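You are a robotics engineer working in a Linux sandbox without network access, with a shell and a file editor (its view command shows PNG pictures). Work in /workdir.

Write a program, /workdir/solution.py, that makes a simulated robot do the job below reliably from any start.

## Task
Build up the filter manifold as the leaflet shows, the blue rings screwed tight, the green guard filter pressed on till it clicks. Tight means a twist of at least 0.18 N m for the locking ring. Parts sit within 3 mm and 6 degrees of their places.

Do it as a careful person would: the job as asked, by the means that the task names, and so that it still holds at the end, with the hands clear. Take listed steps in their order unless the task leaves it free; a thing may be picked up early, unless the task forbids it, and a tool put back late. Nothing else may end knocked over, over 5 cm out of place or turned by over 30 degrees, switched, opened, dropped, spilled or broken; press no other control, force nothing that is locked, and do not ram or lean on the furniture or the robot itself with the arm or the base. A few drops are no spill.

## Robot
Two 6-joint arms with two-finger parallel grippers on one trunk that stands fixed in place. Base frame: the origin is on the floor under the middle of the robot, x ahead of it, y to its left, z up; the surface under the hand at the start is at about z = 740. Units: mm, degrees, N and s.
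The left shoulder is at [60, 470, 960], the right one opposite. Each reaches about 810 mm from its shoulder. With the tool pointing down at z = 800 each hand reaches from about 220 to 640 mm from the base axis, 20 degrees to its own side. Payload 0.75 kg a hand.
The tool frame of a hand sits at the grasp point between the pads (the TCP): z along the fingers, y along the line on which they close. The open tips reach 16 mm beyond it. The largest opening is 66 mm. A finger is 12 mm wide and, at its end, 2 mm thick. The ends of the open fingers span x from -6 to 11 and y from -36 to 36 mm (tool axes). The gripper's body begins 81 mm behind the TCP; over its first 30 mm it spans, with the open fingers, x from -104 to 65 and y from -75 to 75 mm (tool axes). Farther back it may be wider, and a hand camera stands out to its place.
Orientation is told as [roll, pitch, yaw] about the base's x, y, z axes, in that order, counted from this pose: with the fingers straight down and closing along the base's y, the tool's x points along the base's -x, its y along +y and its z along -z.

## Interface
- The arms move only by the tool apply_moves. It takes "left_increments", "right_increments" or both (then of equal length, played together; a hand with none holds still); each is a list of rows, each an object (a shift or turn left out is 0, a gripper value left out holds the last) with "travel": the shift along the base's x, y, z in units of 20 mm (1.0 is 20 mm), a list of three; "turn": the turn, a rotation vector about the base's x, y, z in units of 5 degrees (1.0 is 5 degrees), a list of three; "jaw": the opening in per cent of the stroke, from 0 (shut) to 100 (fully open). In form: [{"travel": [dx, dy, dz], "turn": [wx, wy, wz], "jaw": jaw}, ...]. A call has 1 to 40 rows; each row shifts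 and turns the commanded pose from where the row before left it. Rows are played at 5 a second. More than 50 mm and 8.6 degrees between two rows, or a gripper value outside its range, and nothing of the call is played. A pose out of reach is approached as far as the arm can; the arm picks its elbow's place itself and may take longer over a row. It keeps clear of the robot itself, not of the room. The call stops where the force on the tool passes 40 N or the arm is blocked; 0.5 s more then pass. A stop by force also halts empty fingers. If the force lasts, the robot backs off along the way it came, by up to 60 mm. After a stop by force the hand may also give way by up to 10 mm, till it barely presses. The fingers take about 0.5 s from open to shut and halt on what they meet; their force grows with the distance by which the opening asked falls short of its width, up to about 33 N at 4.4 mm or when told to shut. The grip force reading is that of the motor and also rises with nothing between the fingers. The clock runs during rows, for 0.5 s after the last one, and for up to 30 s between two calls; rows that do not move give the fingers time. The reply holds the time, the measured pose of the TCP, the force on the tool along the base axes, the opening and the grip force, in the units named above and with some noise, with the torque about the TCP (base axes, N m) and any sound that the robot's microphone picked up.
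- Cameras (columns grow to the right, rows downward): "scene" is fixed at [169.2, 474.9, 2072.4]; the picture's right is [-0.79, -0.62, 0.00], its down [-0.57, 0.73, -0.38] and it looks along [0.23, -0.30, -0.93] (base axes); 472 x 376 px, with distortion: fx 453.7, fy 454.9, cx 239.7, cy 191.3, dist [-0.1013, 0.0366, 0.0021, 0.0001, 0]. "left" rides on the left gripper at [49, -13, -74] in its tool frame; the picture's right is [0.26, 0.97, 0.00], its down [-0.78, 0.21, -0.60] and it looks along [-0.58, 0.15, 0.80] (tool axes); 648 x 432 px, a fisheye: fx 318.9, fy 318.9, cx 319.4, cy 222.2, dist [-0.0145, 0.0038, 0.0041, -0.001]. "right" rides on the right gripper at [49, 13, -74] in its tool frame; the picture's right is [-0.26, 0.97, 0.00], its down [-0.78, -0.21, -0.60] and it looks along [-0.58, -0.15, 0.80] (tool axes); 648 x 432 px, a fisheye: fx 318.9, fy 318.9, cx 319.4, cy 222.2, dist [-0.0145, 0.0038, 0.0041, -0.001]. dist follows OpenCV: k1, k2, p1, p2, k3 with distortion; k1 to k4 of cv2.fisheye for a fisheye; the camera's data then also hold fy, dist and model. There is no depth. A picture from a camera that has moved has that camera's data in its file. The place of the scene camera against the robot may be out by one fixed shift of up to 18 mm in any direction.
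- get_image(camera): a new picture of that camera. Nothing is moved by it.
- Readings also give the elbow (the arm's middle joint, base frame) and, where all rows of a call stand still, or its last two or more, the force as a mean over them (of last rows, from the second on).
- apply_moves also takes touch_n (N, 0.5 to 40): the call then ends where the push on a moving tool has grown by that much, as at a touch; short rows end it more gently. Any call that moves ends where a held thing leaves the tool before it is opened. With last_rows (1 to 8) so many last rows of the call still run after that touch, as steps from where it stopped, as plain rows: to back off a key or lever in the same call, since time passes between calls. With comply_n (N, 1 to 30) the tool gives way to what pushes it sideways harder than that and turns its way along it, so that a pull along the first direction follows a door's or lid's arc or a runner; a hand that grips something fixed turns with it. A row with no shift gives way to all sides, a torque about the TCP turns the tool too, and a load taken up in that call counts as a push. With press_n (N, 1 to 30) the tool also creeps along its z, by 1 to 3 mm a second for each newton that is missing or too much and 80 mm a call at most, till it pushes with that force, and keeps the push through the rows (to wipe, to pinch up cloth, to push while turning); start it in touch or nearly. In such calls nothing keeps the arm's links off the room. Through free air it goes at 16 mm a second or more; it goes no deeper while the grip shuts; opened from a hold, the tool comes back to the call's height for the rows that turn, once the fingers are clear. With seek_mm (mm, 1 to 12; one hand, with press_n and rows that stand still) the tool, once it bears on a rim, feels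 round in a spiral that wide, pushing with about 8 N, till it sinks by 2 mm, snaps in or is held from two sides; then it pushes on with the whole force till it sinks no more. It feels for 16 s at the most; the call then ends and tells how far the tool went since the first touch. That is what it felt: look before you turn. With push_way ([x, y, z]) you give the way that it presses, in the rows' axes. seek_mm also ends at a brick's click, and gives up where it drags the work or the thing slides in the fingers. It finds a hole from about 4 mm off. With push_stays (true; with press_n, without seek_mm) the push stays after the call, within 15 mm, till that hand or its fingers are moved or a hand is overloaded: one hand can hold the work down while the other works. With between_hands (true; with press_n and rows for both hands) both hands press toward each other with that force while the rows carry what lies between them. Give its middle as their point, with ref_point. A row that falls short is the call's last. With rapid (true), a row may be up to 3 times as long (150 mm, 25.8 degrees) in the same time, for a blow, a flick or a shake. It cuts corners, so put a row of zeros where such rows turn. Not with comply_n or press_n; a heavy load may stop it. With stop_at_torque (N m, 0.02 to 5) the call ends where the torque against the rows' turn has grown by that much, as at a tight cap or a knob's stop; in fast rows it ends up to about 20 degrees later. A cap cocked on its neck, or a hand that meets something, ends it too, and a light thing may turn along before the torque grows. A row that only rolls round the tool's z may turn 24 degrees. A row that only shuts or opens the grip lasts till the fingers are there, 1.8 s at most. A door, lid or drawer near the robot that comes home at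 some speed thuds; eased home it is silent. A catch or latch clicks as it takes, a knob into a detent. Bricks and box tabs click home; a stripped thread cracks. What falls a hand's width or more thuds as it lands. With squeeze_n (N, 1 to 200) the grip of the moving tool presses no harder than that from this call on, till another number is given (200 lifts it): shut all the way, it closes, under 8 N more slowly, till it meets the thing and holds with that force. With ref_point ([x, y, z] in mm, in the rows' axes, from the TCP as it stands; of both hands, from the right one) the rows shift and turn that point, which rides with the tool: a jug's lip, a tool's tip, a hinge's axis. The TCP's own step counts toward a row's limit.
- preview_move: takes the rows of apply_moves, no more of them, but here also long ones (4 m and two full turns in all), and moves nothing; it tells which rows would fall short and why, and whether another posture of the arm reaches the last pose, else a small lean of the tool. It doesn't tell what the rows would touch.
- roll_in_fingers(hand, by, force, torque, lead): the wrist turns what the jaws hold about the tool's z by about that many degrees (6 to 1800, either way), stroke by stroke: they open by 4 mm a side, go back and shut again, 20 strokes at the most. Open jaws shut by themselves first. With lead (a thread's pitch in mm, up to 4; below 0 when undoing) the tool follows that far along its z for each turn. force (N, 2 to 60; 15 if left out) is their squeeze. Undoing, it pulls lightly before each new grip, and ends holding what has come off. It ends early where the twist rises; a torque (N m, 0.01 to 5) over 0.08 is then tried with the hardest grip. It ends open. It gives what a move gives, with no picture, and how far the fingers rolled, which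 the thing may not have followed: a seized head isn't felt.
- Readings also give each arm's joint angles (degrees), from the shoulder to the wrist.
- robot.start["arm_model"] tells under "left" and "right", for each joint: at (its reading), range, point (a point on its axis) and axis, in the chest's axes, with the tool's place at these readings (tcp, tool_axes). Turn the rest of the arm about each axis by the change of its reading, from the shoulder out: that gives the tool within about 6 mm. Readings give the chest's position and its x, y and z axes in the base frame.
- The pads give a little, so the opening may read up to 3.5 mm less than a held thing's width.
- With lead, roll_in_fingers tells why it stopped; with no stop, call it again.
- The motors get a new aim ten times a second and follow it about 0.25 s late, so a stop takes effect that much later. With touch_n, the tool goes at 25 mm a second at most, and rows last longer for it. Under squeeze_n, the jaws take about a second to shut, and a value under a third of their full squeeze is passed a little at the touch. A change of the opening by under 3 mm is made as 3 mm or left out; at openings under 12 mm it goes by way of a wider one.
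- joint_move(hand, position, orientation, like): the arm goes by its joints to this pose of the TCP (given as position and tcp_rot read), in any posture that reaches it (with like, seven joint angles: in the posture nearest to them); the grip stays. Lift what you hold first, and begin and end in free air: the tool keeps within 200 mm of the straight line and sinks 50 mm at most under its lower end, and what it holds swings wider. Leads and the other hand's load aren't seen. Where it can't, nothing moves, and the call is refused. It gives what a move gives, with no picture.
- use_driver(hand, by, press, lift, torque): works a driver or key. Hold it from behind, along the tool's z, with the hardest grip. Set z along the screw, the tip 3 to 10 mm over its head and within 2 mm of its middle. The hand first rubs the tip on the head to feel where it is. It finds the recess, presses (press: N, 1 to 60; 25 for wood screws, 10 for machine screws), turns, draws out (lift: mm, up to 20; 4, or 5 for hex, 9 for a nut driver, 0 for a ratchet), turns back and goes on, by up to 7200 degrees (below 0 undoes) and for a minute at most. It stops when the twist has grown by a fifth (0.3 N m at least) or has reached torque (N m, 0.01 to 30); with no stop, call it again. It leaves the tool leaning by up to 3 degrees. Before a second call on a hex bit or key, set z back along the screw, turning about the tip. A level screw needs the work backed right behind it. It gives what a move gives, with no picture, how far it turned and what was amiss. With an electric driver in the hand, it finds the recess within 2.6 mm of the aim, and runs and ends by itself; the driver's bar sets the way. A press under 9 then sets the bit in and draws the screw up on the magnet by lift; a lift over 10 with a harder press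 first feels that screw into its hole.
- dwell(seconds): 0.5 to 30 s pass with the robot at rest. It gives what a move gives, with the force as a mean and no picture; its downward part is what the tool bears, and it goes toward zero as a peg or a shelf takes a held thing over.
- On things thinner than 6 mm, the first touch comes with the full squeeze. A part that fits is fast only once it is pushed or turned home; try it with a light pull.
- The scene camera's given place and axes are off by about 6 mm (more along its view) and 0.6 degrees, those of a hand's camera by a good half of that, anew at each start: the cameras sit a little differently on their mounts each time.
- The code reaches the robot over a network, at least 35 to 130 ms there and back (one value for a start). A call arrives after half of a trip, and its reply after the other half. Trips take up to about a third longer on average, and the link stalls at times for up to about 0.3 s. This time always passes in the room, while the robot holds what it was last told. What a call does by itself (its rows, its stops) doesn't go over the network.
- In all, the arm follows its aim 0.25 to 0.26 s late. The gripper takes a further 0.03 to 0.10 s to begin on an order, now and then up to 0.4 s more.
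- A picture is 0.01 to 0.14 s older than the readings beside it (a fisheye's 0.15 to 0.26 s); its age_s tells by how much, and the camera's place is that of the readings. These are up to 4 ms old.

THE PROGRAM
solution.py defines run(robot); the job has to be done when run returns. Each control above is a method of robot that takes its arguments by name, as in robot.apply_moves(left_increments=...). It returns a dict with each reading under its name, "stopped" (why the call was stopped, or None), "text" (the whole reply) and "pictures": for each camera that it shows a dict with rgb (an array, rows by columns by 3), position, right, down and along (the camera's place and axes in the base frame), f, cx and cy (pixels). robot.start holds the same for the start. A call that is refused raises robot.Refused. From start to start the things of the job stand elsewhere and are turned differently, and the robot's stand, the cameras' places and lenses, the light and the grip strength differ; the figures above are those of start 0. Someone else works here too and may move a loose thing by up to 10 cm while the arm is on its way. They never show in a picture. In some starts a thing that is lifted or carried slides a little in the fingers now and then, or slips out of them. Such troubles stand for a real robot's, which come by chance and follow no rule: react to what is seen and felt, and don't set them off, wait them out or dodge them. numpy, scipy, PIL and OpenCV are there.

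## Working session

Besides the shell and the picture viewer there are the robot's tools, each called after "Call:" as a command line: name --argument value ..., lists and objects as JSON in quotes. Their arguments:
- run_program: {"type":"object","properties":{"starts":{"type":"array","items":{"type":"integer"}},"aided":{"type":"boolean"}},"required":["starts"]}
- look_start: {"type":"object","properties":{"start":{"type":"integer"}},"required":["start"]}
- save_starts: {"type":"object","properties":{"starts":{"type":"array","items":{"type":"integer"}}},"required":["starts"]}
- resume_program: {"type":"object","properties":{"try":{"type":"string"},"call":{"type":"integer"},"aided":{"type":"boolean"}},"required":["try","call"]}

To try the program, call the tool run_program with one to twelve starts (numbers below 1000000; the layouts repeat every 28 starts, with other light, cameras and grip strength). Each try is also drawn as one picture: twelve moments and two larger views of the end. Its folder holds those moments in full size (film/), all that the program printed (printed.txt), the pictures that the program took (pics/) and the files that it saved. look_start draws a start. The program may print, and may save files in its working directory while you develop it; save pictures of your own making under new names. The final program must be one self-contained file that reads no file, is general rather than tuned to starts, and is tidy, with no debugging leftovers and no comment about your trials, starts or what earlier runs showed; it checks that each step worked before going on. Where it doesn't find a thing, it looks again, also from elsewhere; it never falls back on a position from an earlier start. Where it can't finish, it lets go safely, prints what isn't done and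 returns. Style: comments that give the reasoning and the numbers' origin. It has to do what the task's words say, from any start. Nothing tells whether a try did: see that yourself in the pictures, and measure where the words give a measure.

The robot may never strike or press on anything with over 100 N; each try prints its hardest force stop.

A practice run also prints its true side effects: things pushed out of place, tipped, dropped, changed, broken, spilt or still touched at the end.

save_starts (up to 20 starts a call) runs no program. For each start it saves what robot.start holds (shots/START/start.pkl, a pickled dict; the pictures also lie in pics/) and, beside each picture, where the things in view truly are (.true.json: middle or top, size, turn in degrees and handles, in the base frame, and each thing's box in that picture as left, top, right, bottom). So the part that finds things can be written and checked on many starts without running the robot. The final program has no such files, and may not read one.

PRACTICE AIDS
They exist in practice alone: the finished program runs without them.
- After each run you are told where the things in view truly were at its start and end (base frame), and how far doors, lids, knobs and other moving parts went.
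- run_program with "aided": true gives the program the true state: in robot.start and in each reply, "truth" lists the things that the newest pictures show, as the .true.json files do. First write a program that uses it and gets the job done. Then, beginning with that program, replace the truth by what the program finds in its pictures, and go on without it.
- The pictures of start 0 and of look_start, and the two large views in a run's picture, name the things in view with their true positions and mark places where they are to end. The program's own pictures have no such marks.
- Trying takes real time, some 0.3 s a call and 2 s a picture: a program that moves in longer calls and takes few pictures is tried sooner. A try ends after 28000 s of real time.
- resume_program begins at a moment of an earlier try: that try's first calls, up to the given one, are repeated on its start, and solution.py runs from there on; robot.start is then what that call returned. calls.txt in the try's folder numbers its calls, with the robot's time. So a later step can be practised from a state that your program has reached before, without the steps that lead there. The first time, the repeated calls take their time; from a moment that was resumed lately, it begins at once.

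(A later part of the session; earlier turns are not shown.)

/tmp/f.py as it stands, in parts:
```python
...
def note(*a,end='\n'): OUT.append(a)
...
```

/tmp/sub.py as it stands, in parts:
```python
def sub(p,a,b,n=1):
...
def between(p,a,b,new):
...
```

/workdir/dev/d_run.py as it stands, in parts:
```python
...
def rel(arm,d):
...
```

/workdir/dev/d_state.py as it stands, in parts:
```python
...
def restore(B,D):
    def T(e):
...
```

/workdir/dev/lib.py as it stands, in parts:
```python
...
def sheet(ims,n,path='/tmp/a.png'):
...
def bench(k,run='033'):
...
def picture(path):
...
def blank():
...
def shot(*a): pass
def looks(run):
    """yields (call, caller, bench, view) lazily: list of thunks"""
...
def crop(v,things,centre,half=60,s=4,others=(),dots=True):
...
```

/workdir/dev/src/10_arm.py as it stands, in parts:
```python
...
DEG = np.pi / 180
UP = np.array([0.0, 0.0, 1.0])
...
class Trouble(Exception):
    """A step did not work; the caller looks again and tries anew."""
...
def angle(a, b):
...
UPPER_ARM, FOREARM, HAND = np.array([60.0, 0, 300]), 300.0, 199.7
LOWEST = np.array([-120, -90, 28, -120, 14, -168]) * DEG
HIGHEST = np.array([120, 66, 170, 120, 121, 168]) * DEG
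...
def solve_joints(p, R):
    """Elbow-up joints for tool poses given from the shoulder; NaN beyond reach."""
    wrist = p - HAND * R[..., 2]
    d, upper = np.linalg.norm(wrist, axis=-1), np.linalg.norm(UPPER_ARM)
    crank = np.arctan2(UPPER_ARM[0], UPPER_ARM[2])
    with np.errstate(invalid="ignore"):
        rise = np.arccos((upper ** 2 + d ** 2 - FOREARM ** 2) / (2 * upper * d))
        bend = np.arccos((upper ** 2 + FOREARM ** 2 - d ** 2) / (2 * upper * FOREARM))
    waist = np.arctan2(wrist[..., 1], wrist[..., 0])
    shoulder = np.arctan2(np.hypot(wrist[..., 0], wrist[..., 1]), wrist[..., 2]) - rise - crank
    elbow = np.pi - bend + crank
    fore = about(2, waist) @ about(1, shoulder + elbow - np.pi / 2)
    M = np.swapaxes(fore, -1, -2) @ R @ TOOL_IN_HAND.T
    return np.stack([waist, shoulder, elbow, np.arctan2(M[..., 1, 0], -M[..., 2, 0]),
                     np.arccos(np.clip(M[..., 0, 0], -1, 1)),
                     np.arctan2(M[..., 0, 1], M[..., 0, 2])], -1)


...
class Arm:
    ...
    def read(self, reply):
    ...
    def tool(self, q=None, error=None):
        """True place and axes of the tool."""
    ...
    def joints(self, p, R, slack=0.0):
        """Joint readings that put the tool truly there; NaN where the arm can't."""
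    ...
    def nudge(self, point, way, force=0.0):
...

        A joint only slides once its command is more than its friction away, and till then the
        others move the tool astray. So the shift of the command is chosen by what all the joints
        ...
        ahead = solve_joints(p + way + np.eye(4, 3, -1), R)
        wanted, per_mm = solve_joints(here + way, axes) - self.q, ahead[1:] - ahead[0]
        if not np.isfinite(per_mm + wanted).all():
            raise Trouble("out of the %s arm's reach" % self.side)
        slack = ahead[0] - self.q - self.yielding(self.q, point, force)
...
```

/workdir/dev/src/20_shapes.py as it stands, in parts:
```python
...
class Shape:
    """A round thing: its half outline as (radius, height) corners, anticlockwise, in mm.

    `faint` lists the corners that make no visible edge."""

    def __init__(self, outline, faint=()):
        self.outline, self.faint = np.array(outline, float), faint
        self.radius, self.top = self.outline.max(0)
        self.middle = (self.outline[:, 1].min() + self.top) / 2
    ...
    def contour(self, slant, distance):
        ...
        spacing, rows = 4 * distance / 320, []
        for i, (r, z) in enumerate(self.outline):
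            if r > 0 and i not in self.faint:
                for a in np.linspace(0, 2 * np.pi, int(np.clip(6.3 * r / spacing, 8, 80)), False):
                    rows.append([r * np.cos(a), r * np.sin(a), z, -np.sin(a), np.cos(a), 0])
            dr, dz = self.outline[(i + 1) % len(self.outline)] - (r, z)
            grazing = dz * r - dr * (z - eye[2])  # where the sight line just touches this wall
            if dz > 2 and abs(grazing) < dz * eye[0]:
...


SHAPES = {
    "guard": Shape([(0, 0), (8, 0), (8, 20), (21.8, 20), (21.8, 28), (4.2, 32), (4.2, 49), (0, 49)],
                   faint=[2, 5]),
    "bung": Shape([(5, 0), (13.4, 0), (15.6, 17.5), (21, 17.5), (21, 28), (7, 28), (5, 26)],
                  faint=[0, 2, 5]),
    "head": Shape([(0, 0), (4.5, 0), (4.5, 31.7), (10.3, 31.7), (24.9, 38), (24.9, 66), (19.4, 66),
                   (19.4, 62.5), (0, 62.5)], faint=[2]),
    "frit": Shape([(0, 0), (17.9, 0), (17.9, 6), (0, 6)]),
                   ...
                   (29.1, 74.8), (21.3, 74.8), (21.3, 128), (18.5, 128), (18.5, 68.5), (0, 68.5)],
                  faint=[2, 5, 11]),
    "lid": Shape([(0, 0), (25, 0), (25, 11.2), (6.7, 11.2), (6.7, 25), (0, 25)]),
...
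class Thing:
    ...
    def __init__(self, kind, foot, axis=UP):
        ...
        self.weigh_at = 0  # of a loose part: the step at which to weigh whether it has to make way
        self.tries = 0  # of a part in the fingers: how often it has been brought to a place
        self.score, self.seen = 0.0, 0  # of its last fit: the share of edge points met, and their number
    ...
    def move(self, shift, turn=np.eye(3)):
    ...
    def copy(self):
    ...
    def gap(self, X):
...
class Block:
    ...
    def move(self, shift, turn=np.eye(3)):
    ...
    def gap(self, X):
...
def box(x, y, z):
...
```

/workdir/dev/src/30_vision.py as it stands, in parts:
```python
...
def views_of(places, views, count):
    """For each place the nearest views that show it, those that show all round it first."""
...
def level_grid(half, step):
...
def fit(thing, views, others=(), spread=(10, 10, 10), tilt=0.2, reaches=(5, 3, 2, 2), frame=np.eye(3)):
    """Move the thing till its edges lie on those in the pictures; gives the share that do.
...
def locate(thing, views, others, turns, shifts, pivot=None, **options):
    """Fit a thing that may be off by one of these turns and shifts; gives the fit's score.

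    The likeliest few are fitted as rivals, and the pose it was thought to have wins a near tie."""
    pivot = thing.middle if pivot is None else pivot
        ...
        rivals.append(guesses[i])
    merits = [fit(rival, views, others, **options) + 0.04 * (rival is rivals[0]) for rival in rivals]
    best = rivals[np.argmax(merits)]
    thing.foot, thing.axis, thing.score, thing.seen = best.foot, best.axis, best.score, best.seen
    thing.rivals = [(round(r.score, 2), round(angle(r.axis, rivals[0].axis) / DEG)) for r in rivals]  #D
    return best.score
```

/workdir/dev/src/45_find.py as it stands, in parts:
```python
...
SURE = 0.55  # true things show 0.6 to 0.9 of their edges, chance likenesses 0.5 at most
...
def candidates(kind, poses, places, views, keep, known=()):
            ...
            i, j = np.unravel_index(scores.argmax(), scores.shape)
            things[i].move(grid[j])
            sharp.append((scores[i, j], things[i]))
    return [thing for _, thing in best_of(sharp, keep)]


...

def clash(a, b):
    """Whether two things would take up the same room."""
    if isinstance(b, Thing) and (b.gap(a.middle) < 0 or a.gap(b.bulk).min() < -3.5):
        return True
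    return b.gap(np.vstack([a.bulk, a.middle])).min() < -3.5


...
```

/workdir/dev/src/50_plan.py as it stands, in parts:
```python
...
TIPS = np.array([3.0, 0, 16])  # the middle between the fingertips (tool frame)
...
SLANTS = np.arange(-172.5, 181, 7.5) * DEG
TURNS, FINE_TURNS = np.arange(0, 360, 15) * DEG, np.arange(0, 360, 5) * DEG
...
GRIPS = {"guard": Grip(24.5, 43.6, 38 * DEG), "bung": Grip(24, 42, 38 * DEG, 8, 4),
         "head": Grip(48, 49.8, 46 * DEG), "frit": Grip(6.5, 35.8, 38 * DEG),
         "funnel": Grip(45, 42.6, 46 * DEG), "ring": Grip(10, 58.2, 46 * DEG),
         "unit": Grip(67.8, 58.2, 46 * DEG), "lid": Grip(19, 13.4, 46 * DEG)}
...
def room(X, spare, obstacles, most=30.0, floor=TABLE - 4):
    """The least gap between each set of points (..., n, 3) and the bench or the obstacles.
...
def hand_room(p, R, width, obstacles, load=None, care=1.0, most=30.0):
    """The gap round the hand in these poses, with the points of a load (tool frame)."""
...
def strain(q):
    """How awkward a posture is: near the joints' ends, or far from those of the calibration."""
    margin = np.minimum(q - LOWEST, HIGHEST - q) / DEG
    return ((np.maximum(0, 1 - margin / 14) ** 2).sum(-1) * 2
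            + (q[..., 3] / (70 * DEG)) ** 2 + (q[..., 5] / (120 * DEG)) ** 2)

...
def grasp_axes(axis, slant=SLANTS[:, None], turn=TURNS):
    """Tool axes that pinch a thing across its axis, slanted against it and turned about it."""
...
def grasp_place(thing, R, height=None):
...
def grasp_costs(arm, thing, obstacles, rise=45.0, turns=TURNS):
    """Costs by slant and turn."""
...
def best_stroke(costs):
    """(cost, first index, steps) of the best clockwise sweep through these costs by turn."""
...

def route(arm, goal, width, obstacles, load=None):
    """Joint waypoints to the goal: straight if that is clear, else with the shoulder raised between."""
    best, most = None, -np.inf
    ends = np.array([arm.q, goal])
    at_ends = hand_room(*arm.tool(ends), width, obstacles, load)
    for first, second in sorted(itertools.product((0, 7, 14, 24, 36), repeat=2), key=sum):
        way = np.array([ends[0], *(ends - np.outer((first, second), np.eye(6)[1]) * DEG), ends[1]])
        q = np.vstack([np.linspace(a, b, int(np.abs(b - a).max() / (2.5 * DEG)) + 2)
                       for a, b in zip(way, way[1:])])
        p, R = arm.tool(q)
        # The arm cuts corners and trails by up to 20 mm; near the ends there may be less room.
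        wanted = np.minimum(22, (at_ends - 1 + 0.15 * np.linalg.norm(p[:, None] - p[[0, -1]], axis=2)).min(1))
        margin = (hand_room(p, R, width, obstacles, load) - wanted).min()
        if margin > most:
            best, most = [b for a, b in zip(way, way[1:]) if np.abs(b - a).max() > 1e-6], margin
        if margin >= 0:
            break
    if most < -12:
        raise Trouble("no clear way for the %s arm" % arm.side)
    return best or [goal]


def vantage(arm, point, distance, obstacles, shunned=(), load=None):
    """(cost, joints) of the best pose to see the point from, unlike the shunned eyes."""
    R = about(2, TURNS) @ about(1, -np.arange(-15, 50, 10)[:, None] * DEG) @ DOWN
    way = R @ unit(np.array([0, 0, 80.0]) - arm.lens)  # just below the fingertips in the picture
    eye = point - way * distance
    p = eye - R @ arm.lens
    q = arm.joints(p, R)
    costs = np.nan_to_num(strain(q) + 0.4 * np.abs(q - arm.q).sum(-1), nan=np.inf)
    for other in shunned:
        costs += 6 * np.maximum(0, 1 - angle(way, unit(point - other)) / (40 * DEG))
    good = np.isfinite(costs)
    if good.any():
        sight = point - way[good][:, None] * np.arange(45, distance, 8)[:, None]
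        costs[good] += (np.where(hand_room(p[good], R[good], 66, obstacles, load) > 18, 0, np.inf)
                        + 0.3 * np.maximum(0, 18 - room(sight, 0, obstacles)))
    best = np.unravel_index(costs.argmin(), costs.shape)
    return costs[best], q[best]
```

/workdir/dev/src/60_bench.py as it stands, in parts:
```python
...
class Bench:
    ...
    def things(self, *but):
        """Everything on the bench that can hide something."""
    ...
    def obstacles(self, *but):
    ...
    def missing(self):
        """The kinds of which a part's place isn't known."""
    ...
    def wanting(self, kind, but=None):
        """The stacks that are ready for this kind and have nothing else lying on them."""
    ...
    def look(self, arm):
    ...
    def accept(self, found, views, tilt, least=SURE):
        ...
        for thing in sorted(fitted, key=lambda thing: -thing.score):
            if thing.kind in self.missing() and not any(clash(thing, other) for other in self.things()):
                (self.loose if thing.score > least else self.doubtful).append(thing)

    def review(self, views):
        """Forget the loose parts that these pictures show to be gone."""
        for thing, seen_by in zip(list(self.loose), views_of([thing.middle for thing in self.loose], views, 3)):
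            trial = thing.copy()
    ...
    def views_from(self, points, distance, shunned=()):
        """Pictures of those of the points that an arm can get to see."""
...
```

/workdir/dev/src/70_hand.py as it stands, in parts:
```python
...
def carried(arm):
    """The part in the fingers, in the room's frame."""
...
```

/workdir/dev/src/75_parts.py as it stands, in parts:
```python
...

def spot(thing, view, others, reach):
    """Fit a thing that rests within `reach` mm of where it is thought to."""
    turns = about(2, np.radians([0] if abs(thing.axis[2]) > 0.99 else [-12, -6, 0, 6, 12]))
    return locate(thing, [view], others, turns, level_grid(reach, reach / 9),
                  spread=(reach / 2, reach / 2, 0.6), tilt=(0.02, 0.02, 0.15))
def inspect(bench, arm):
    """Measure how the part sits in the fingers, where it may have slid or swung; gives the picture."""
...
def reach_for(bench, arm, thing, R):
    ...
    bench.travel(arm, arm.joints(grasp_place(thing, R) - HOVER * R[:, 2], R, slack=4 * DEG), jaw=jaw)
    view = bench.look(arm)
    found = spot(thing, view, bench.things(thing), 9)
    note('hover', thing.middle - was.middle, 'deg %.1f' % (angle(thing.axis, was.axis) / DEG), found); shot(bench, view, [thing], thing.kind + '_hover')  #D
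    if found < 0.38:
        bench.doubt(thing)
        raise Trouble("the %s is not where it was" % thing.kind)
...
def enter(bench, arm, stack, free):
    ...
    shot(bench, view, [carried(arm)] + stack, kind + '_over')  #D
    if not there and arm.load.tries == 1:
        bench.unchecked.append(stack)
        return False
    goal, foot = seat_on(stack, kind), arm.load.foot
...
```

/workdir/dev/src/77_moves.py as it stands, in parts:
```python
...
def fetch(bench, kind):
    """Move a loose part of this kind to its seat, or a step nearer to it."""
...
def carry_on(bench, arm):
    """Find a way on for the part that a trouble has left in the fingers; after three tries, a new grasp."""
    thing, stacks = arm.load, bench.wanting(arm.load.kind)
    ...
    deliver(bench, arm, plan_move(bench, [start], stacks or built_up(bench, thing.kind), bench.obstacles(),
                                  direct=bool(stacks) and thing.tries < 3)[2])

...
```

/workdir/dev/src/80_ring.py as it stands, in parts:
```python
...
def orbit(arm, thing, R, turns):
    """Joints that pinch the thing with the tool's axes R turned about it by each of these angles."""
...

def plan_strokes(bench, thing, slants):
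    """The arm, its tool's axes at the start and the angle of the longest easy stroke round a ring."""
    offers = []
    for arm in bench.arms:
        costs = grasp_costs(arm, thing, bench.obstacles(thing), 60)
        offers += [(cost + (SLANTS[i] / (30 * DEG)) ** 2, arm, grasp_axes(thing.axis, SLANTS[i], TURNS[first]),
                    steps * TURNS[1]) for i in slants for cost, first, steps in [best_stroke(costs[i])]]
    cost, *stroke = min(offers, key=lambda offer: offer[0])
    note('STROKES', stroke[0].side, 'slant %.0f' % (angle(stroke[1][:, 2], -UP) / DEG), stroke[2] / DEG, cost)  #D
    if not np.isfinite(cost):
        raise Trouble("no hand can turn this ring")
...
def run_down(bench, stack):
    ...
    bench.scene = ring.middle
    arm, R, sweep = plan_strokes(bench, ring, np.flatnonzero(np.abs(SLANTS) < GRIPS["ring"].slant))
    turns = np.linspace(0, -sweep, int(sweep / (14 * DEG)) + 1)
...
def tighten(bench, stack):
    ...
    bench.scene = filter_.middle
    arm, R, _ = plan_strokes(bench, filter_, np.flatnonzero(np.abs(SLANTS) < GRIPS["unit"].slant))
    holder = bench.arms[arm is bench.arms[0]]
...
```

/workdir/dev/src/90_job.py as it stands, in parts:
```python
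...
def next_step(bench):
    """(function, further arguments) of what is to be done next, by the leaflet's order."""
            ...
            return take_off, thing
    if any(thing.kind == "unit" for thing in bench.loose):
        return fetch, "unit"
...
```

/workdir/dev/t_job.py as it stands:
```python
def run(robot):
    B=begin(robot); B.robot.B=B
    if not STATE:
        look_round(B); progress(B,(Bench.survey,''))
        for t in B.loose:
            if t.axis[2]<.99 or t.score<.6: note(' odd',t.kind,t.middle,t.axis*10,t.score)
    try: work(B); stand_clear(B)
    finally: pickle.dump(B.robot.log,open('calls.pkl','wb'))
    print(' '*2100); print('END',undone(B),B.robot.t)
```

```bash
cd /workdir/dev/src; cp -r . /tmp/src_before_044; cat /tmp/sub.py; cat > /tmp/e1.py <<'E'
exec(open('/tmp/sub.py').read())
sub('10_arm.py','''    """Elbow-up joints for tool poses given from the shoulder; NaN beyond reach."""''','''    """Elbow-up joints for tool poses given from the shoulder; a straight arm beyond reach."""''')
sub('10_arm.py','''    with np.errstate(invalid="ignore"):
        rise = np.arccos((upper ** 2 + d ** 2 - FOREARM ** 2) / (2 * upper * d))
        bend = np.arccos((upper ** 2 + FOREARM ** 2 - d ** 2) / (2 * upper * FOREARM))
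''','''    rise = np.arccos(np.clip((upper ** 2 + d ** 2 - FOREARM ** 2) / (2 * upper * d), -1, 1))
    bend = np.arccos(np.clip((upper ** 2 + FOREARM ** 2 - d ** 2) / (2 * upper * FOREARM), -1, 1))
''')
sub('10_arm.py','''        if not np.isfinite(per_mm + wanted).all():
''','''        if not ahead[:, 2].min() > LOWEST[2] - 12 * DEG:
''')
sub('20_shapes.py','''    `faint` lists the corners that make no visible edge."""

    def __init__(self, outline, faint=()):
        self.outline, self.faint = np.array(outline, float), faint
''','''    `faint` lists the corners that make no visible edge, `soft` those that only show against
    the background."""

    def __init__(self, outline, faint=(), soft=()):
        self.outline, self.faint, self.soft = np.array(outline, float), faint, soft
''')
sub('20_shapes.py','''        for i, (r, z) in enumerate(self.outline):
            if r > 0 and i not in self.faint:
                for a in np.linspace(0, 2 * np.pi, int(np.clip(6.3 * r / spacing, 8, 80)), False):
                    rows.append([r * np.cos(a), r * np.sin(a), z, -np.sin(a), np.cos(a), 0])
            dr, dz = self.outline[(i + 1) % len(self.outline)] - (r, z)
''','''        walls = np.roll(self.outline, -1, 0) - self.outline
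        for i, (r, z) in enumerate(self.outline):
            if r > 0 and i not in self.faint:
                for a in np.linspace(0, 2 * np.pi, int(np.clip(6.3 * r / spacing, 8, 80)), False):
                    facing = walls[[i - 1, i]] @ (z - eye[2], eye[0] * np.cos(a) - r) > 0
                    if not (i in self.soft and facing.all()):
                        rows.append([r * np.cos(a), r * np.sin(a), z, -np.sin(a), np.cos(a), 0])
            dr, dz = walls[i]
''')
sub('20_shapes.py','''(19.4, 62.5), (0, 62.5)], faint=[2]),''','''(19.4, 62.5), (0, 62.5)], faint=[2], soft=[3, 4]),''')
sub('20_shapes.py','''                  faint=[2, 5, 11]),''','''                  faint=[2, 5, 11], soft=[3, 4]),''')
sub('20_shapes.py','''        self.tries = 0  #''','''        self.doubted = False  # of a fitted part: a picture from above has failed to show it
        self.tries = 0  #''')
sub('30_vision.py','''    The likeliest few are fitted as rivals, and the pose it was thought to have wins a near tie."""''',
'''    The likeliest few are fitted as rivals. The pose it was thought to have wins a near tie, the
    more so against a tilted one, in which two rims may both lie on one edge of the picture."""''')
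sub('30_vision.py','''    merits = [fit(rival, views, others, **options) + 0.04 * (rival is rivals[0]) for rival in rivals]
''','''    merits = [fit(rival, views, others, **options) + 0.03 * (rival is rivals[0])
              - min(0.35 * angle(rival.axis, thing.axis), 0.12) for rival in rivals]
''')
sub('30_vision.py','''    thing.rivals = [(round(r.score, 2), round(angle(r.axis, rivals[0].axis) / DEG)) for r in rivals]  #D
''','')
sub('45_find.py','''            things[i].move(grid[j])
            sharp.append((scores[i, j], things[i]))
''','''            things[i].move(grid[j])
            if not any(clash(things[i], other, 6) for other in known):
                sharp.append((scores[i, j], things[i]))
''')
sub('45_find.py','''def clash(a, b):
    """Whether two things would take up the same room."""
    if isinstance(b, Thing) and (b.gap(a.middle) < 0 or a.gap(b.bulk).min() < -3.5):
        return True
    return b.gap(np.vstack([a.bulk, a.middle])).min() < -3.5
''','''def clash(a, b, depth=3.5):
    """Whether two things would take up the same room, by more than this many mm."""
    if b.gap(a.middle) > a.size:
        return False
    if isinstance(b, Thing) and (b.gap(a.middle) < 0 or a.gap(b.bulk).min() < -depth):
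        return True
    return b.gap(np.vstack([a.bulk, a.middle])).min() < -depth
''')
sub('50_plan.py','''    """How awkward a posture is: near the joints' ends, or far from those of the calibration."""
    margin = np.minimum(q - LOWEST, HIGHEST - q) / DEG
    return ((np.maximum(0, 1 - margin / 14) ** 2).sum(-1) * 2
''','''    """How awkward a posture is: near the joints' ends, far from those of the calibration, or
    stretched out, where each millimetre takes the elbow a long way and it sticks."""
    margin = np.minimum(q - LOWEST, HIGHEST - q) / DEG
    return ((np.maximum(0, 1 - margin / 14) ** 2).sum(-1) * 2 + (np.maximum(0, 62 - q[..., 2] / DEG) / 14) ** 2
''')
between('50_plan.py','def route(','def vantage(','''def route(arm, goal, width, obstacles, load=None):
    """Joint waypoints to the goal: straight if that is clear, else by way of a pose above or
    behind each end. Nothing may pass between empty fingers, as they may be closing."""
    ends = np.array([arm.q, goal])
    if load is None:
        load = box([TIPS[0]], np.linspace(-width, width, 7) / 2, (16, 3, -14))
    places, axes = arm.tool(ends)
    at_ends = hand_room(places, axes, width, obstacles, load)

    def leg(a, b):
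        """Its length, the room that it lacks (mm), and whether it would touch something."""
        p, R = arm.tool(np.linspace(a, b, int(np.abs(b - a).max() / (2.5 * DEG)) + 3))
        gaps, far = hand_room(p, R, width, obstacles, load), np.linalg.norm(p[:, None] - places, axis=2)
        # The arm cuts corners and trails by up to 20 mm; near the ends there may be less room.
        lack = (np.minimum(22, (at_ends - 1 + 0.4 * far).min(1)) - gaps).max()
        return (np.linalg.norm(np.diff(p, axis=0), axis=1).sum(), max(lack, 0),
                (gaps < np.minimum(6, (at_ends - 5 + 0.1 * far).min(1))).any())

    exits = []
    for q, p, R in zip(ends, places, axes):
        steps = np.vstack([np.outer((40, 90, 150), UP), np.outer((50, 110), -R[:, 2])])
        outs = np.vstack([q - np.outer((0, 7, 14, 24, 36), np.eye(6)[1]) * DEG,
                          arm.joints(p + steps, np.array([R] * len(steps)))])
        exits.append([(out, *leg(q, out)) for out in outs if np.isfinite(out).all()])
    # A millimetre of room is worth 60 mm of way.
    offers = sorted(((one[1] + two[1] + 60 * max(one[2], two[2]), one, two) for one, two in itertools.product(*exits)
                     if not (one[3] or two[3])), key=lambda offer: offer[0])
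    best, least = None, np.inf
    for cost, one, two in offers:
        if cost < least:
            _, lack, touches = leg(one[0], two[0])
            cost = one[1] + two[1] + 60 * max(one[2], two[2], lack)
            if cost < least and not touches:
                best, least = [ends[0], one[0], two[0], goal], cost
    if best is None:
        raise Trouble("no clear way for the %s arm" % arm.side)
    note(' route', np.round(np.array([arm.tool(q)[0] - p for q, p in zip(best[1:3], places)]).ravel()), 'cost %.0f' % least) if least > 0 else None  #D
    return [b for a, b in zip(best, best[1:]) if np.abs(b - a).max() > 1e-6] or [goal]


''')
sub('60_bench.py','''            if thing.kind in self.missing() and not any(clash(thing, other) for other in self.things()):
                (self.loose if thing.score > least else self.doubtful).append(thing)
''','''            if thing.kind in self.missing() and not any(clash(thing, other) for other in self.things()):
                # One picture tells no distance: the likeness may lie beyond the bench.
                sure = thing.score > least and sum(fit(thing.copy(), [view], self.things(), reaches=(2,)) > 0.33
                                                   for view in views_of([thing.middle], views, 6)[0]) > 1
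                (self.loose if sure else self.doubtful).append(thing)
''')
sub('75_parts.py','''    view = bench.look(arm)
    found = spot(thing, view, bench.things(), 18)
    note('left', thing.foot - goal.foot, found); shot(bench, view, [thing], thing.kind + '_down')  #D
    if found < 0.45:
''','''    views = [bench.look(arm)]
    if spot(thing, views, bench.things(), 18) < SURE:
        bench.loose.append(thing)  # the arm has to keep clear of it
        views += bench.views_from([thing.middle], 170, views)
        bench.loose.remove(thing)
        spot(thing, views, bench.things(), 18)
    note('left', thing.foot - goal.foot, thing.score, len(views)); shot(bench, views[-1], [thing], thing.kind + '_down')  #D
    if thing.score < 0.42:
''')
sub('75_parts.py','def spot(thing, view, others, reach):','def spot(thing, views, others, reach):')
sub('75_parts.py','return locate(thing, [view], others, turns, level_grid(reach, reach / 9),','return locate(thing, views, others, turns, level_grid(reach, reach / 9),')
sub('75_parts.py','found = spot(thing, view, bench.things(thing), 9)','found = spot(thing, [view], bench.things(thing), 9)')
sub('75_parts.py','''    if not there and arm.load.tries == 1:
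        bench.unchecked.append(stack)
''','''    if not there and not stack[-1].doubted:
        stack[-1].doubted = True
        bench.unchecked.append(stack)
''')
sub('77_moves.py','''    """Find a way on for the part that a trouble has left in the fingers; after three tries, a new grasp."""''',
'''    """Find a way on for the part that a trouble has left in the fingers. It goes to the bench after
    three tries, for a new grasp, and if a stack has to be looked at first."""''')
sub('77_moves.py','direct=bool(stacks) and thing.tries < 3)[2])','direct=bool(stacks) and thing.tries < 3 and not bench.unchecked)[2])')
sub('80_ring.py','''    """The arm, its tool's axes at the start and the angle of the longest easy stroke round a ring."""''',
'''    """The arm, its tool's axes at the start and the angle of the longest easy stroke round a ring.

    A little slant is better than none: it keeps all the joints sliding, so that none is stuck astray."""''')
sub('80_ring.py','''def plan_strokes(bench, thing, slants):''','''def plan_strokes(bench, thing):''')
sub('80_ring.py','''    offers = []
    for arm in bench.arms:
        costs = grasp_costs(arm, thing, bench.obstacles(thing), 60)
        offers += [(cost + (SLANTS[i] / (30 * DEG)) ** 2, arm, grasp_axes(thing.axis, SLANTS[i], TURNS[first]),
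                    steps * TURNS[1]) for i in slants for cost, first, steps in [best_stroke(costs[i])]]
''','''    offers = []
    for arm in bench.arms:
        for slant, costs in zip(SLANTS, grasp_costs(arm, thing, bench.obstacles(thing), 60)):
            if abs(slant) < GRIPS[thing.kind].slant:
                cost, first, steps = best_stroke(costs)
                offers.append((cost + (slant / (30 * DEG)) ** 2 + 3 * (abs(slant) < DEG), arm,
                               grasp_axes(thing.axis, slant, TURNS[first]), steps * TURNS[1]))
''')
sub('80_ring.py','''plan_strokes(bench, ring, np.flatnonzero(np.abs(SLANTS) < GRIPS["ring"].slant))''','plan_strokes(bench, ring)')
sub('80_ring.py','''plan_strokes(bench, filter_, np.flatnonzero(np.abs(SLANTS) < GRIPS["unit"].slant))''','plan_strokes(bench, filter_)')
sub('90_job.py','''    if any(thing.kind == "unit" for thing in bench.loose):''','''    if bench.wanting("unit") and any(thing.kind == "unit" for thing in bench.loose):''')
E
python3 /tmp/e1.py; grep -n "isfinite\|nan" *.py | cut -c1-170
```

```text
def sub(p,a,b,n=1):
    p='/workdir/dev/src/'+p; s=open(p).read(); assert s.count(a)>=1,(p,a); open(p,'w').write(s.replace(a,b) if n==0 else s.replace(a,b,n))
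def between(p,a,b,new):
    p='/workdir/dev/src/'+p; s=open(p).read(); i=s.index(a); j=s.index(b,i) if b else len(s); open(p,'w').write(s[:i]+new+s[j:])
10_arm.py:192:        return np.where(((q >= LOWEST - slack) & (q <= HIGHEST + slack)).all(-1, keepdims=True), q, np.nan)
10_arm.py:210:        if not np.isfinite(commands).all():
10_arm.py:237:        if not np.isfinite([goal for goal, _ in legs]).all():
10_arm.py:293:        count = int(np.nan_to_num(np.linalg.norm(links(command)[2] - links(start)[2])) / step) + 2
50_plan.py:90:    good = np.isfinite(costs) & (back[..., 2] < -np.cos(63 * DEG))
50_plan.py:158:        exits.append([(out, *leg(q, out)) for out in outs if np.isfinite(out).all()])
50_plan.py:182:    costs = np.nan_to_num(strain(q) + 0.4 * np.abs(q - arm.q).sum(-1), nan=np.inf)
50_plan.py:185:    good = np.isfinite(costs)
60_bench.py:113:        if not np.isfinite(cost):
70_hand.py:39:    glide(arm, ends[np.isfinite(arm.joints(ends, np.array([R] * 4), slack=8 * DEG)).all(1).argmax()], R, step, **options)
75_parts.py:84:    if not np.isfinite(costs.min()):
77_moves.py:25:            if np.isfinite(offered.max()):
77_moves.py:67:                 for arm in bench.arms if np.isfinite(onward)]
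77_moves.py:68:    if not np.isfinite(cost):
80_ring.py:34:    if not np.isfinite(cost):
80_ring.py:101:    costs = np.where(gaps > -2, np.nan_to_num(strain(arm.joints(p, R)), nan=np.inf) + 24 / (np.abs(gaps + 2) + 1) ** 1.3,
80_ring.py:105:    if not np.isfinite(cost):
80_ring.py:141:    way = way[np.isfinite(way).all(1)]
```

```bash
cd /workdir/dev; cat > /tmp/t1.py <<'E'
exec(open('/workdir/dev/lib.py').read())
exec(open('/workdir/dev/d_run.py').read().split('def rel(')[1].split('def note')[1].join(['def note','']).split('def progress')[0])
# routes between consecutive looks of one arm
for run in ('043_start72','043_start78'):
    L=looks(run); T=[]; k=0
    for (n,c,D,_),(n2,c2,D2,_) in zip(L,L[1:]):
        if D['working']==D2['working'] and n2-n==2 and n>60:
            B=restore(blank(),D); B2=restore(blank(),D2); arm=B.working; goal=B2.working.q; t=time.time()
            if c2 in('reach_for','inspect') and (n>800 or n<200):
                print(n,c,c2,end=' ')
                try: w=route(arm,goal,max(arm.width,B2.working.width),B.obstacles(),arm.load and arm.load.skin)
                except Trouble as e: print('TROUBLE',e)
                T.append(time.time()-t)
                if len(w)==1: print()
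    print(run,np.percentile(T,[50,90,100]))
E
time python3 /tmp/t1.py 2>&1 | grep -v "^[0-9]* [a-z_]* [a-z_]* $" | cut -c1-150
```

```text
165 inspect inspect  route [ 8. -7. 71.  0.  0.  0.] cost 72
836 inspect inspect  route [-0.  0. 40.  0.  0.  0.] cost 40
1115 run_down reach_for  route [ -9.  11. 242.   0.  -0.   0.] cost 977
1162 mount reach_for  route [-10.  10. 109.  -0.   0.   0.] cost 111
1170 inspect inspect  route [27.  1. 90. -2.  4. 79.] cost 173
1280 run_down reach_for  route [ 0.  0.  0. -0. -0. 40.] cost 40
1345 inspect inspect  route [-0. -0. 40. -4. -5. 70.] cost 110
1351 inspect inspect  route [-5. -6. 69. -0. -0. 40.] cost 110
1372 inspect inspect  route [-13. -12. 109.   0.   0.   0.] cost 111
1387 mount reach_for  route [ 0.  0.  0. -0. -0. 40.] cost 40
1395 inspect inspect  route [-18. -52.  95.  -4.  -6.  78.] cost 189
1427 inspect inspect  route [-28. -14.  39.   0.  -0.   0.] cost 50
043_start72 [0.05 0.09 0.18]
68 inspect inspect  route [ 0.  0. 40.  0.  0.  0.] cost 40
117 inspect inspect  route [ 0.  0. 40.  0. -0.  0.] cost 40
155 inspect inspect  route [ 0. -0. 40.  0.  0.  0.] cost 40
868 run_down reach_for  route [ 0.  0.  0.  0.  0. 69.] cost 69
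926 inspect inspect  route [-10. -12. 109.   0.   0.   0.] cost 110
1025 inspect inspect  route [ 30. -26. 103.   0.   0.   0.] cost 213
1045 view_from reach_for  route [ 0.  0.  0.  0.  0. 40.] cost 40
1055 inspect inspect  route [ 0.  0.  0.  0.  0. 90.] cost 90
043_start78 [0.06 0.08 0.1 ]
real	0m5.143s
user	0m4.945s
sys	0m0.278s
```

```bash
cd /workdir/dev; cat > /tmp/t2.py <<'E'
exec(open('/tmp/t1.py').read().split('# routes')[0])
L={n:D for n,c,D,_ in looks('043_start78')}
B=restore(blank(),L[918]); B2=restore(blank(),L[920]); route(B.working,B2.working.q,66,B2.obstacles())
new=SHAPES['head']; old=Shape(new.outline,[2]); R=[]
for d in sorted(glob.glob('/workdir/runs/04[23]_*')):
    for n,caller,D,get in looks(os.path.basename(d)):
        ld=D['arms'][D['working']]['load']
        if caller=='inspect' and ld and ld[0]=='head':
            out=[]
            for sh in (old,new):
                SHAPES['head']=sh; B,arm,v=get(); arm.load.shape=sh; B.look=lambda a:v; nt=note; note=lambda *a,**k:None; inspect(B,arm); note=nt
                t=carried(arm); out.append((t,fit(t.copy(),[v],(),spread=(3,.5,3),tilt=.02,reaches=(2,))))
            R.append((np.linalg.norm(out[0][0].foot-out[1][0].foot),angle(out[0][0].axis,out[1][0].axis)/DEG,out[0][1],out[1][1]))
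R=np.array(R); np.set_printoptions(precision=2); print(np.percentile(R,[0,10,50,90,100],axis=0))
E
time python3 /tmp/t2.py
```

```text
 route [ 0.  0. 40.  0.  0.  0.] cost 40
[[0.   0.   0.49 0.46]
 [0.   0.   0.57 0.64]
 [0.   0.   0.72 0.73]
 [0.92 0.85 0.77 0.77]
 [4.08 3.56 0.78 0.78]]
real	0m23.620s
user	0m24.879s
sys	0m1.135s
```

```bash
cd /workdir/dev; cat > /tmp/t3.py <<'E'
exec(open('/workdir/dev/lib.py').read())
new=SHAPES['head']; old=Shape(new.outline,[2]); ims=[]
for d in sorted(glob.glob('/workdir/runs/04[23]_*')):
    for n,caller,D,get in looks(os.path.basename(d)):
        ld=D['arms'][D['working']]['load']
        if caller=='inspect' and ld and ld[0]=='head':
            out=[]
            for sh in (old,new):
                SHAPES['head']=sh; B,arm,v=get(); arm.load.shape=sh; B.look=lambda a:v; was=carried(arm); inspect(B,arm)
                t=carried(arm); out.append((t,fit(t.copy(),[v],(),spread=(3,.5,3),tilt=.02,reaches=(2,)),crop(v,[t],t.middle,110,1.2)))
            if angle(out[0][0].axis,out[1][0].axis)/DEG>1.2 or out[1][1]<.55:
                print(d[-7:],n,[(round(s,2),round(angle(t.axis,was.axis)/DEG,1)) for t,s,_ in out]); ims+=[o[2] for o in out]
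sheet(ims,6)
E
time python3 /tmp/t3.py
```

```text
start36 241 [(np.float64(0.64), np.float64(0.5)), (np.float64(0.64), np.float64(3.6))]
start36 243 [(np.float64(0.62), np.float64(3.0)), (np.float64(0.62), np.float64(5.1))]
start40 280 [(np.float64(0.52), np.float64(0.7)), (np.float64(0.65), np.float64(3.9))]
start47 302 [(np.float64(0.56), np.float64(0.4)), (np.float64(0.68), np.float64(1.9))]
start62 252 [(np.float64(0.57), np.float64(0.7)), (np.float64(0.61), np.float64(1.7))]
start72 434 [(np.float64(0.54), np.float64(0.6)), (np.float64(0.56), np.float64(1.4))]
start72 436 [(np.float64(0.52), np.float64(2.3)), (np.float64(0.53), np.float64(0.2))]
start78 275 [(np.float64(0.66), np.float64(1.9)), (np.float64(0.61), np.float64(1.0))]
start78 277 [(np.float64(0.49), np.float64(3.2)), (np.float64(0.46), np.float64(1.0))]
real	0m24.677s
user	0m26.045s
sys	0m1.076s
```

View /tmp/a.png

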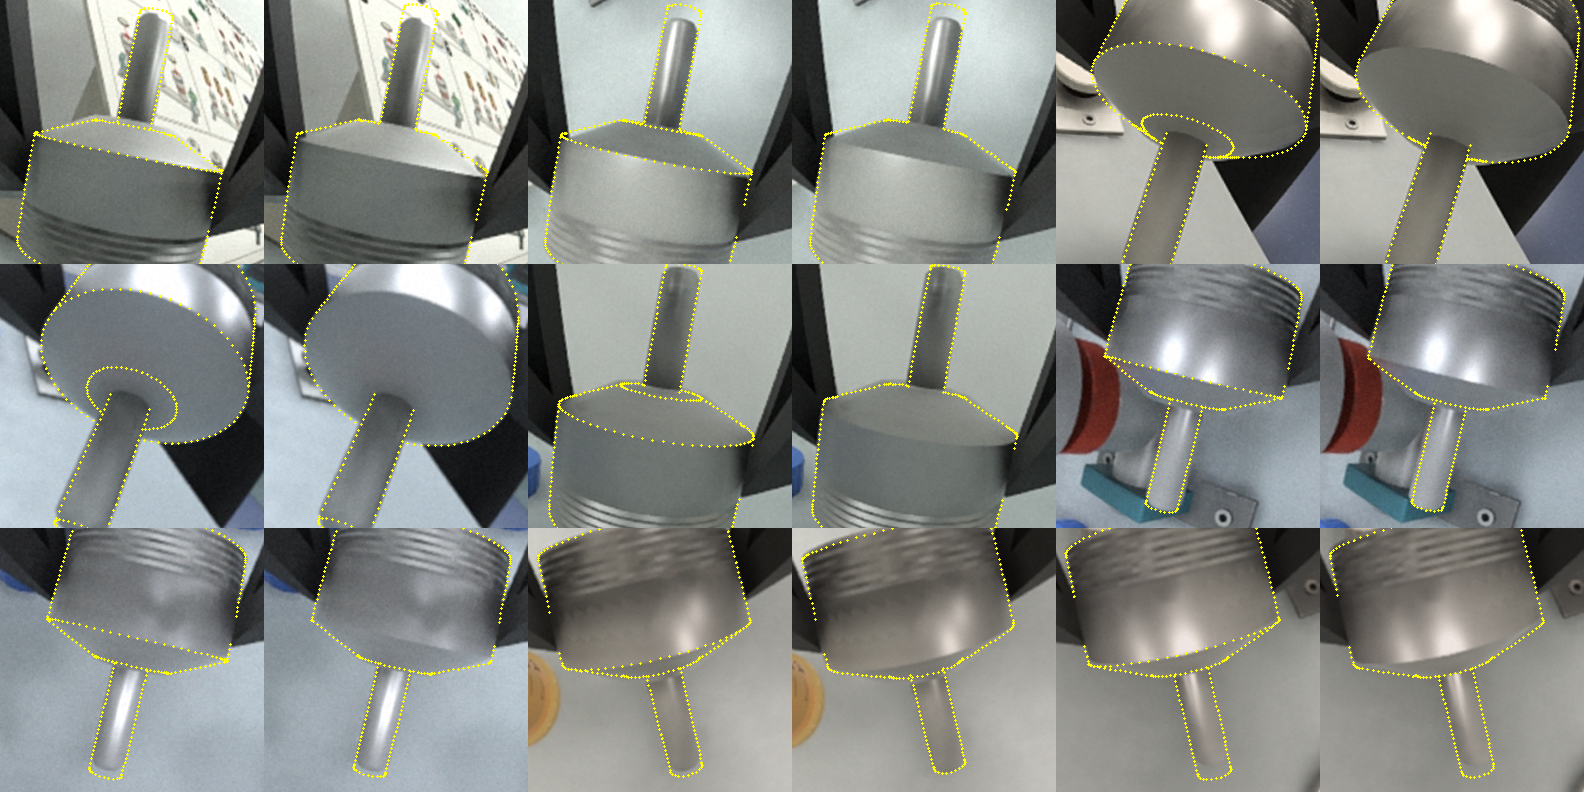

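```bash
cd /workdir/dev; sed -i 's/soft=\[3, 4\]/soft=[3]/' src/20_shapes.py; cat > /tmp/t4.py <<'E'
exec(open('/workdir/dev/lib.py').read())
class Stop(Exception): pass
def move(bench,start,slant,end):
    arm,thing,costs=start; R=grasp_axes(thing.axis, SLANTS[slant], FINE_TURNS[costs[slant].argmin()]); q=arm.joints(grasp_place(thing,R),R)
    print('%s/%s/%.0f/%s'%(thing.kind[:2],arm.side[0],SLANTS[slant]/DEG,'B' if isinstance(end,Thing) else ''),end=' ')
for d in sorted(glob.glob('/workdir/runs/04[3]_*'))+['/workdir/runs/042_start30','/workdir/runs/042_start39']:
    print('\n',d[-7:],end=' ')
    for f in sorted(glob.glob(d+'/ck_*.pkl'),key=lambda f:int(f.split('_')[-1][:-4])):
        B=restore(blank(),pickle.load(open(f,'rb'))[1])
        for t in B.loose: t.weigh_at=9
        try:
            s=next_step(B)
            if s and s[0] is fetch: fetch(B,s[1])
            if s and s[0] is run_down:
                arm,R,sw=plan_strokes(B,s[1][-1]); w=orbit(arm,s[1][-1],R,np.linspace(0,-sw,5))
                print('[%s sl %.0f sw %.0f el %.0f]'%(arm.side[0],angle(R[:,2],-UP)/DEG,sw/DEG,w[:,2].min()/DEG),end=' ')
        except Exception as e: print('<%r>'%e,end=' ')
E
time python3 /tmp/t4.py
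```

```text
 start57 gu/l/30/ gu/l/30/ bu/l/7/ bu/l/7/ bu/l/15/ he/l/7/ he/l/38/ he/l/142/B he/l/45/ fr/l/7/ fr/l/0/ fr/r/22/ fu/r/22/ fu/r/38/ fu/r/7/B fu/l/15/ ri/l/7/ [l sl 8 sw 120 el 89] ri/l/7/ [l sl 9 sw 90 el 68] ri/l/30/ [r sl 30 sw 90 el 59] li/r/22/ li/r/45/ li/r/0/B li/l/15/ 
 start59 gu/r/7/ gu/r/7/ bu/l/7/ bu/l/7/ bu/l/-7/B bu/r/7/ he/l/15/ he/r/30/ he/l/38/ fr/l/0/ fr/r/7/ fr/l/7/ fr/l/15/ fu/r/15/ fu/r/30/ fu/r/45/ ri/l/7/ [l sl 8 sw 120 el 78] ri/l/22/ [l sl 8 sw 75 el 50] 
 start62 gu/r/22/ bu/l/7/ bu/l/15/ bu/l/38/ he/l/7/ he/l/22/ he/l/-135/B he/l/45/ fr/l/7/ fr/l/22/ fr/l/38/ fu/r/38/ fu/r/52/B fu/l/-45/B fu/l/7/ fu/r/52/B fu/l/-45/B fu/l/22/ ri/l/15/ [l sl 8 sw 120 el 60] ri/l/22/ [l sl 30 sw 30 el 58] ri/l/45/ [r sl 46 sw 90 el 46] li/l/30/ li/r/38/ li/r/0/B li/l/30/ 
 start69 gu/r/7/ bu/l/7/ bu/l/15/ bu/l/30/ he/l/15/ he/r/38/ he/l/142/B he/l/45/ fr/l/0/ fr/r/15/ fr/l/15/ fu/r/15/ fu/r/38/ fu/r/38/B fu/l/30/ ri/l/7/ [l sl 8 sw 120 el 81] ri/l/15/ [l sl 8 sw 75 el 50] ri/l/45/ [r sl 15 sw 105 el 62] li/r/15/ li/r/30/ li/r/0/B li/l/30/ 
 start72 gu/r/7/ gu/r/7/ bu/l/7/ bu/l/7/ bu/l/30/ he/l/7/ he/l/-15/ he/l/68/B he/l/30/ he/l/112/B he/l/30/ fr/l/0/ fr/l/15/ fr/r/22/ fu/l/7/ fu/r/22/ fu/r/30/ ri/l/7/ [l sl 8 sw 120 el 77] ri/l/22/ [l sl 9 sw 75 el 51] ri/l/45/ [r sl 15 sw 105 el 60] li/r/15/ li/r/15/ li/r/30/ li/l/38/ 
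 start78 gu/r/22/ gu/r/22/ gu/r/22/ bu/r/7/ bu/l/7/ bu/l/0/ he/l/7/ he/l/7/ he/r/60/B he/l/30/ fr/l/0/ fr/l/0/ fr/l/15/ fu/r/15/ fu/r/30/ fu/r/-7/B fu/l/15/ ri/l/7/ [l sl 8 sw 120 el 99] ri/l/7/ [l sl 7 sw 90 el 66] ri/l/22/ [r sl 22 sw 120 el 61] li/r/15/ un/r/-98/B un/r/30/ bu/r/7/ 
 start30 gu/r/7/ gu/r/7/ gu/r/7/ bu/l/7/ bu/l/15/ bu/l/38/ he/l/7/ he/l/22/ he/l/38/ fr/l/7/ fr/r/15/ fr/l/22/ fu/r/22/ fu/l/30/ fu/l/45/ ri/l/7/ ri/l/7/ [l sl 8 sw 120 el 64] ri/l/30/ [l sl 30 sw 30 el 54] ri/l/45/ ri/l/45/ [r sl 22 sw 90 el 61] li/r/22/ li/r/38/ li/r/0/B li/l/38/ 
 start39 gu/r/7/ gu/r/7/ bu/l/7/ bu/l/15/ bu/r/38/ he/l/7/ he/l/15/ he/l/105/B he/l/30/ fr/l/7/ fr/l/15/ fr/r/15/ fu/r/15/ fu/l/30/ fu/l/30/ ri/l/7/ [l sl 8 sw 120 el 77] ri/l/22/ [l sl 8 sw 75 el 49] 
real	3m56.360s
user	4m9.197s
sys	0m8.359s
```

```bash
cd /workdir/dev; python3 build.py t_job.py
```

```text
(no output)
```

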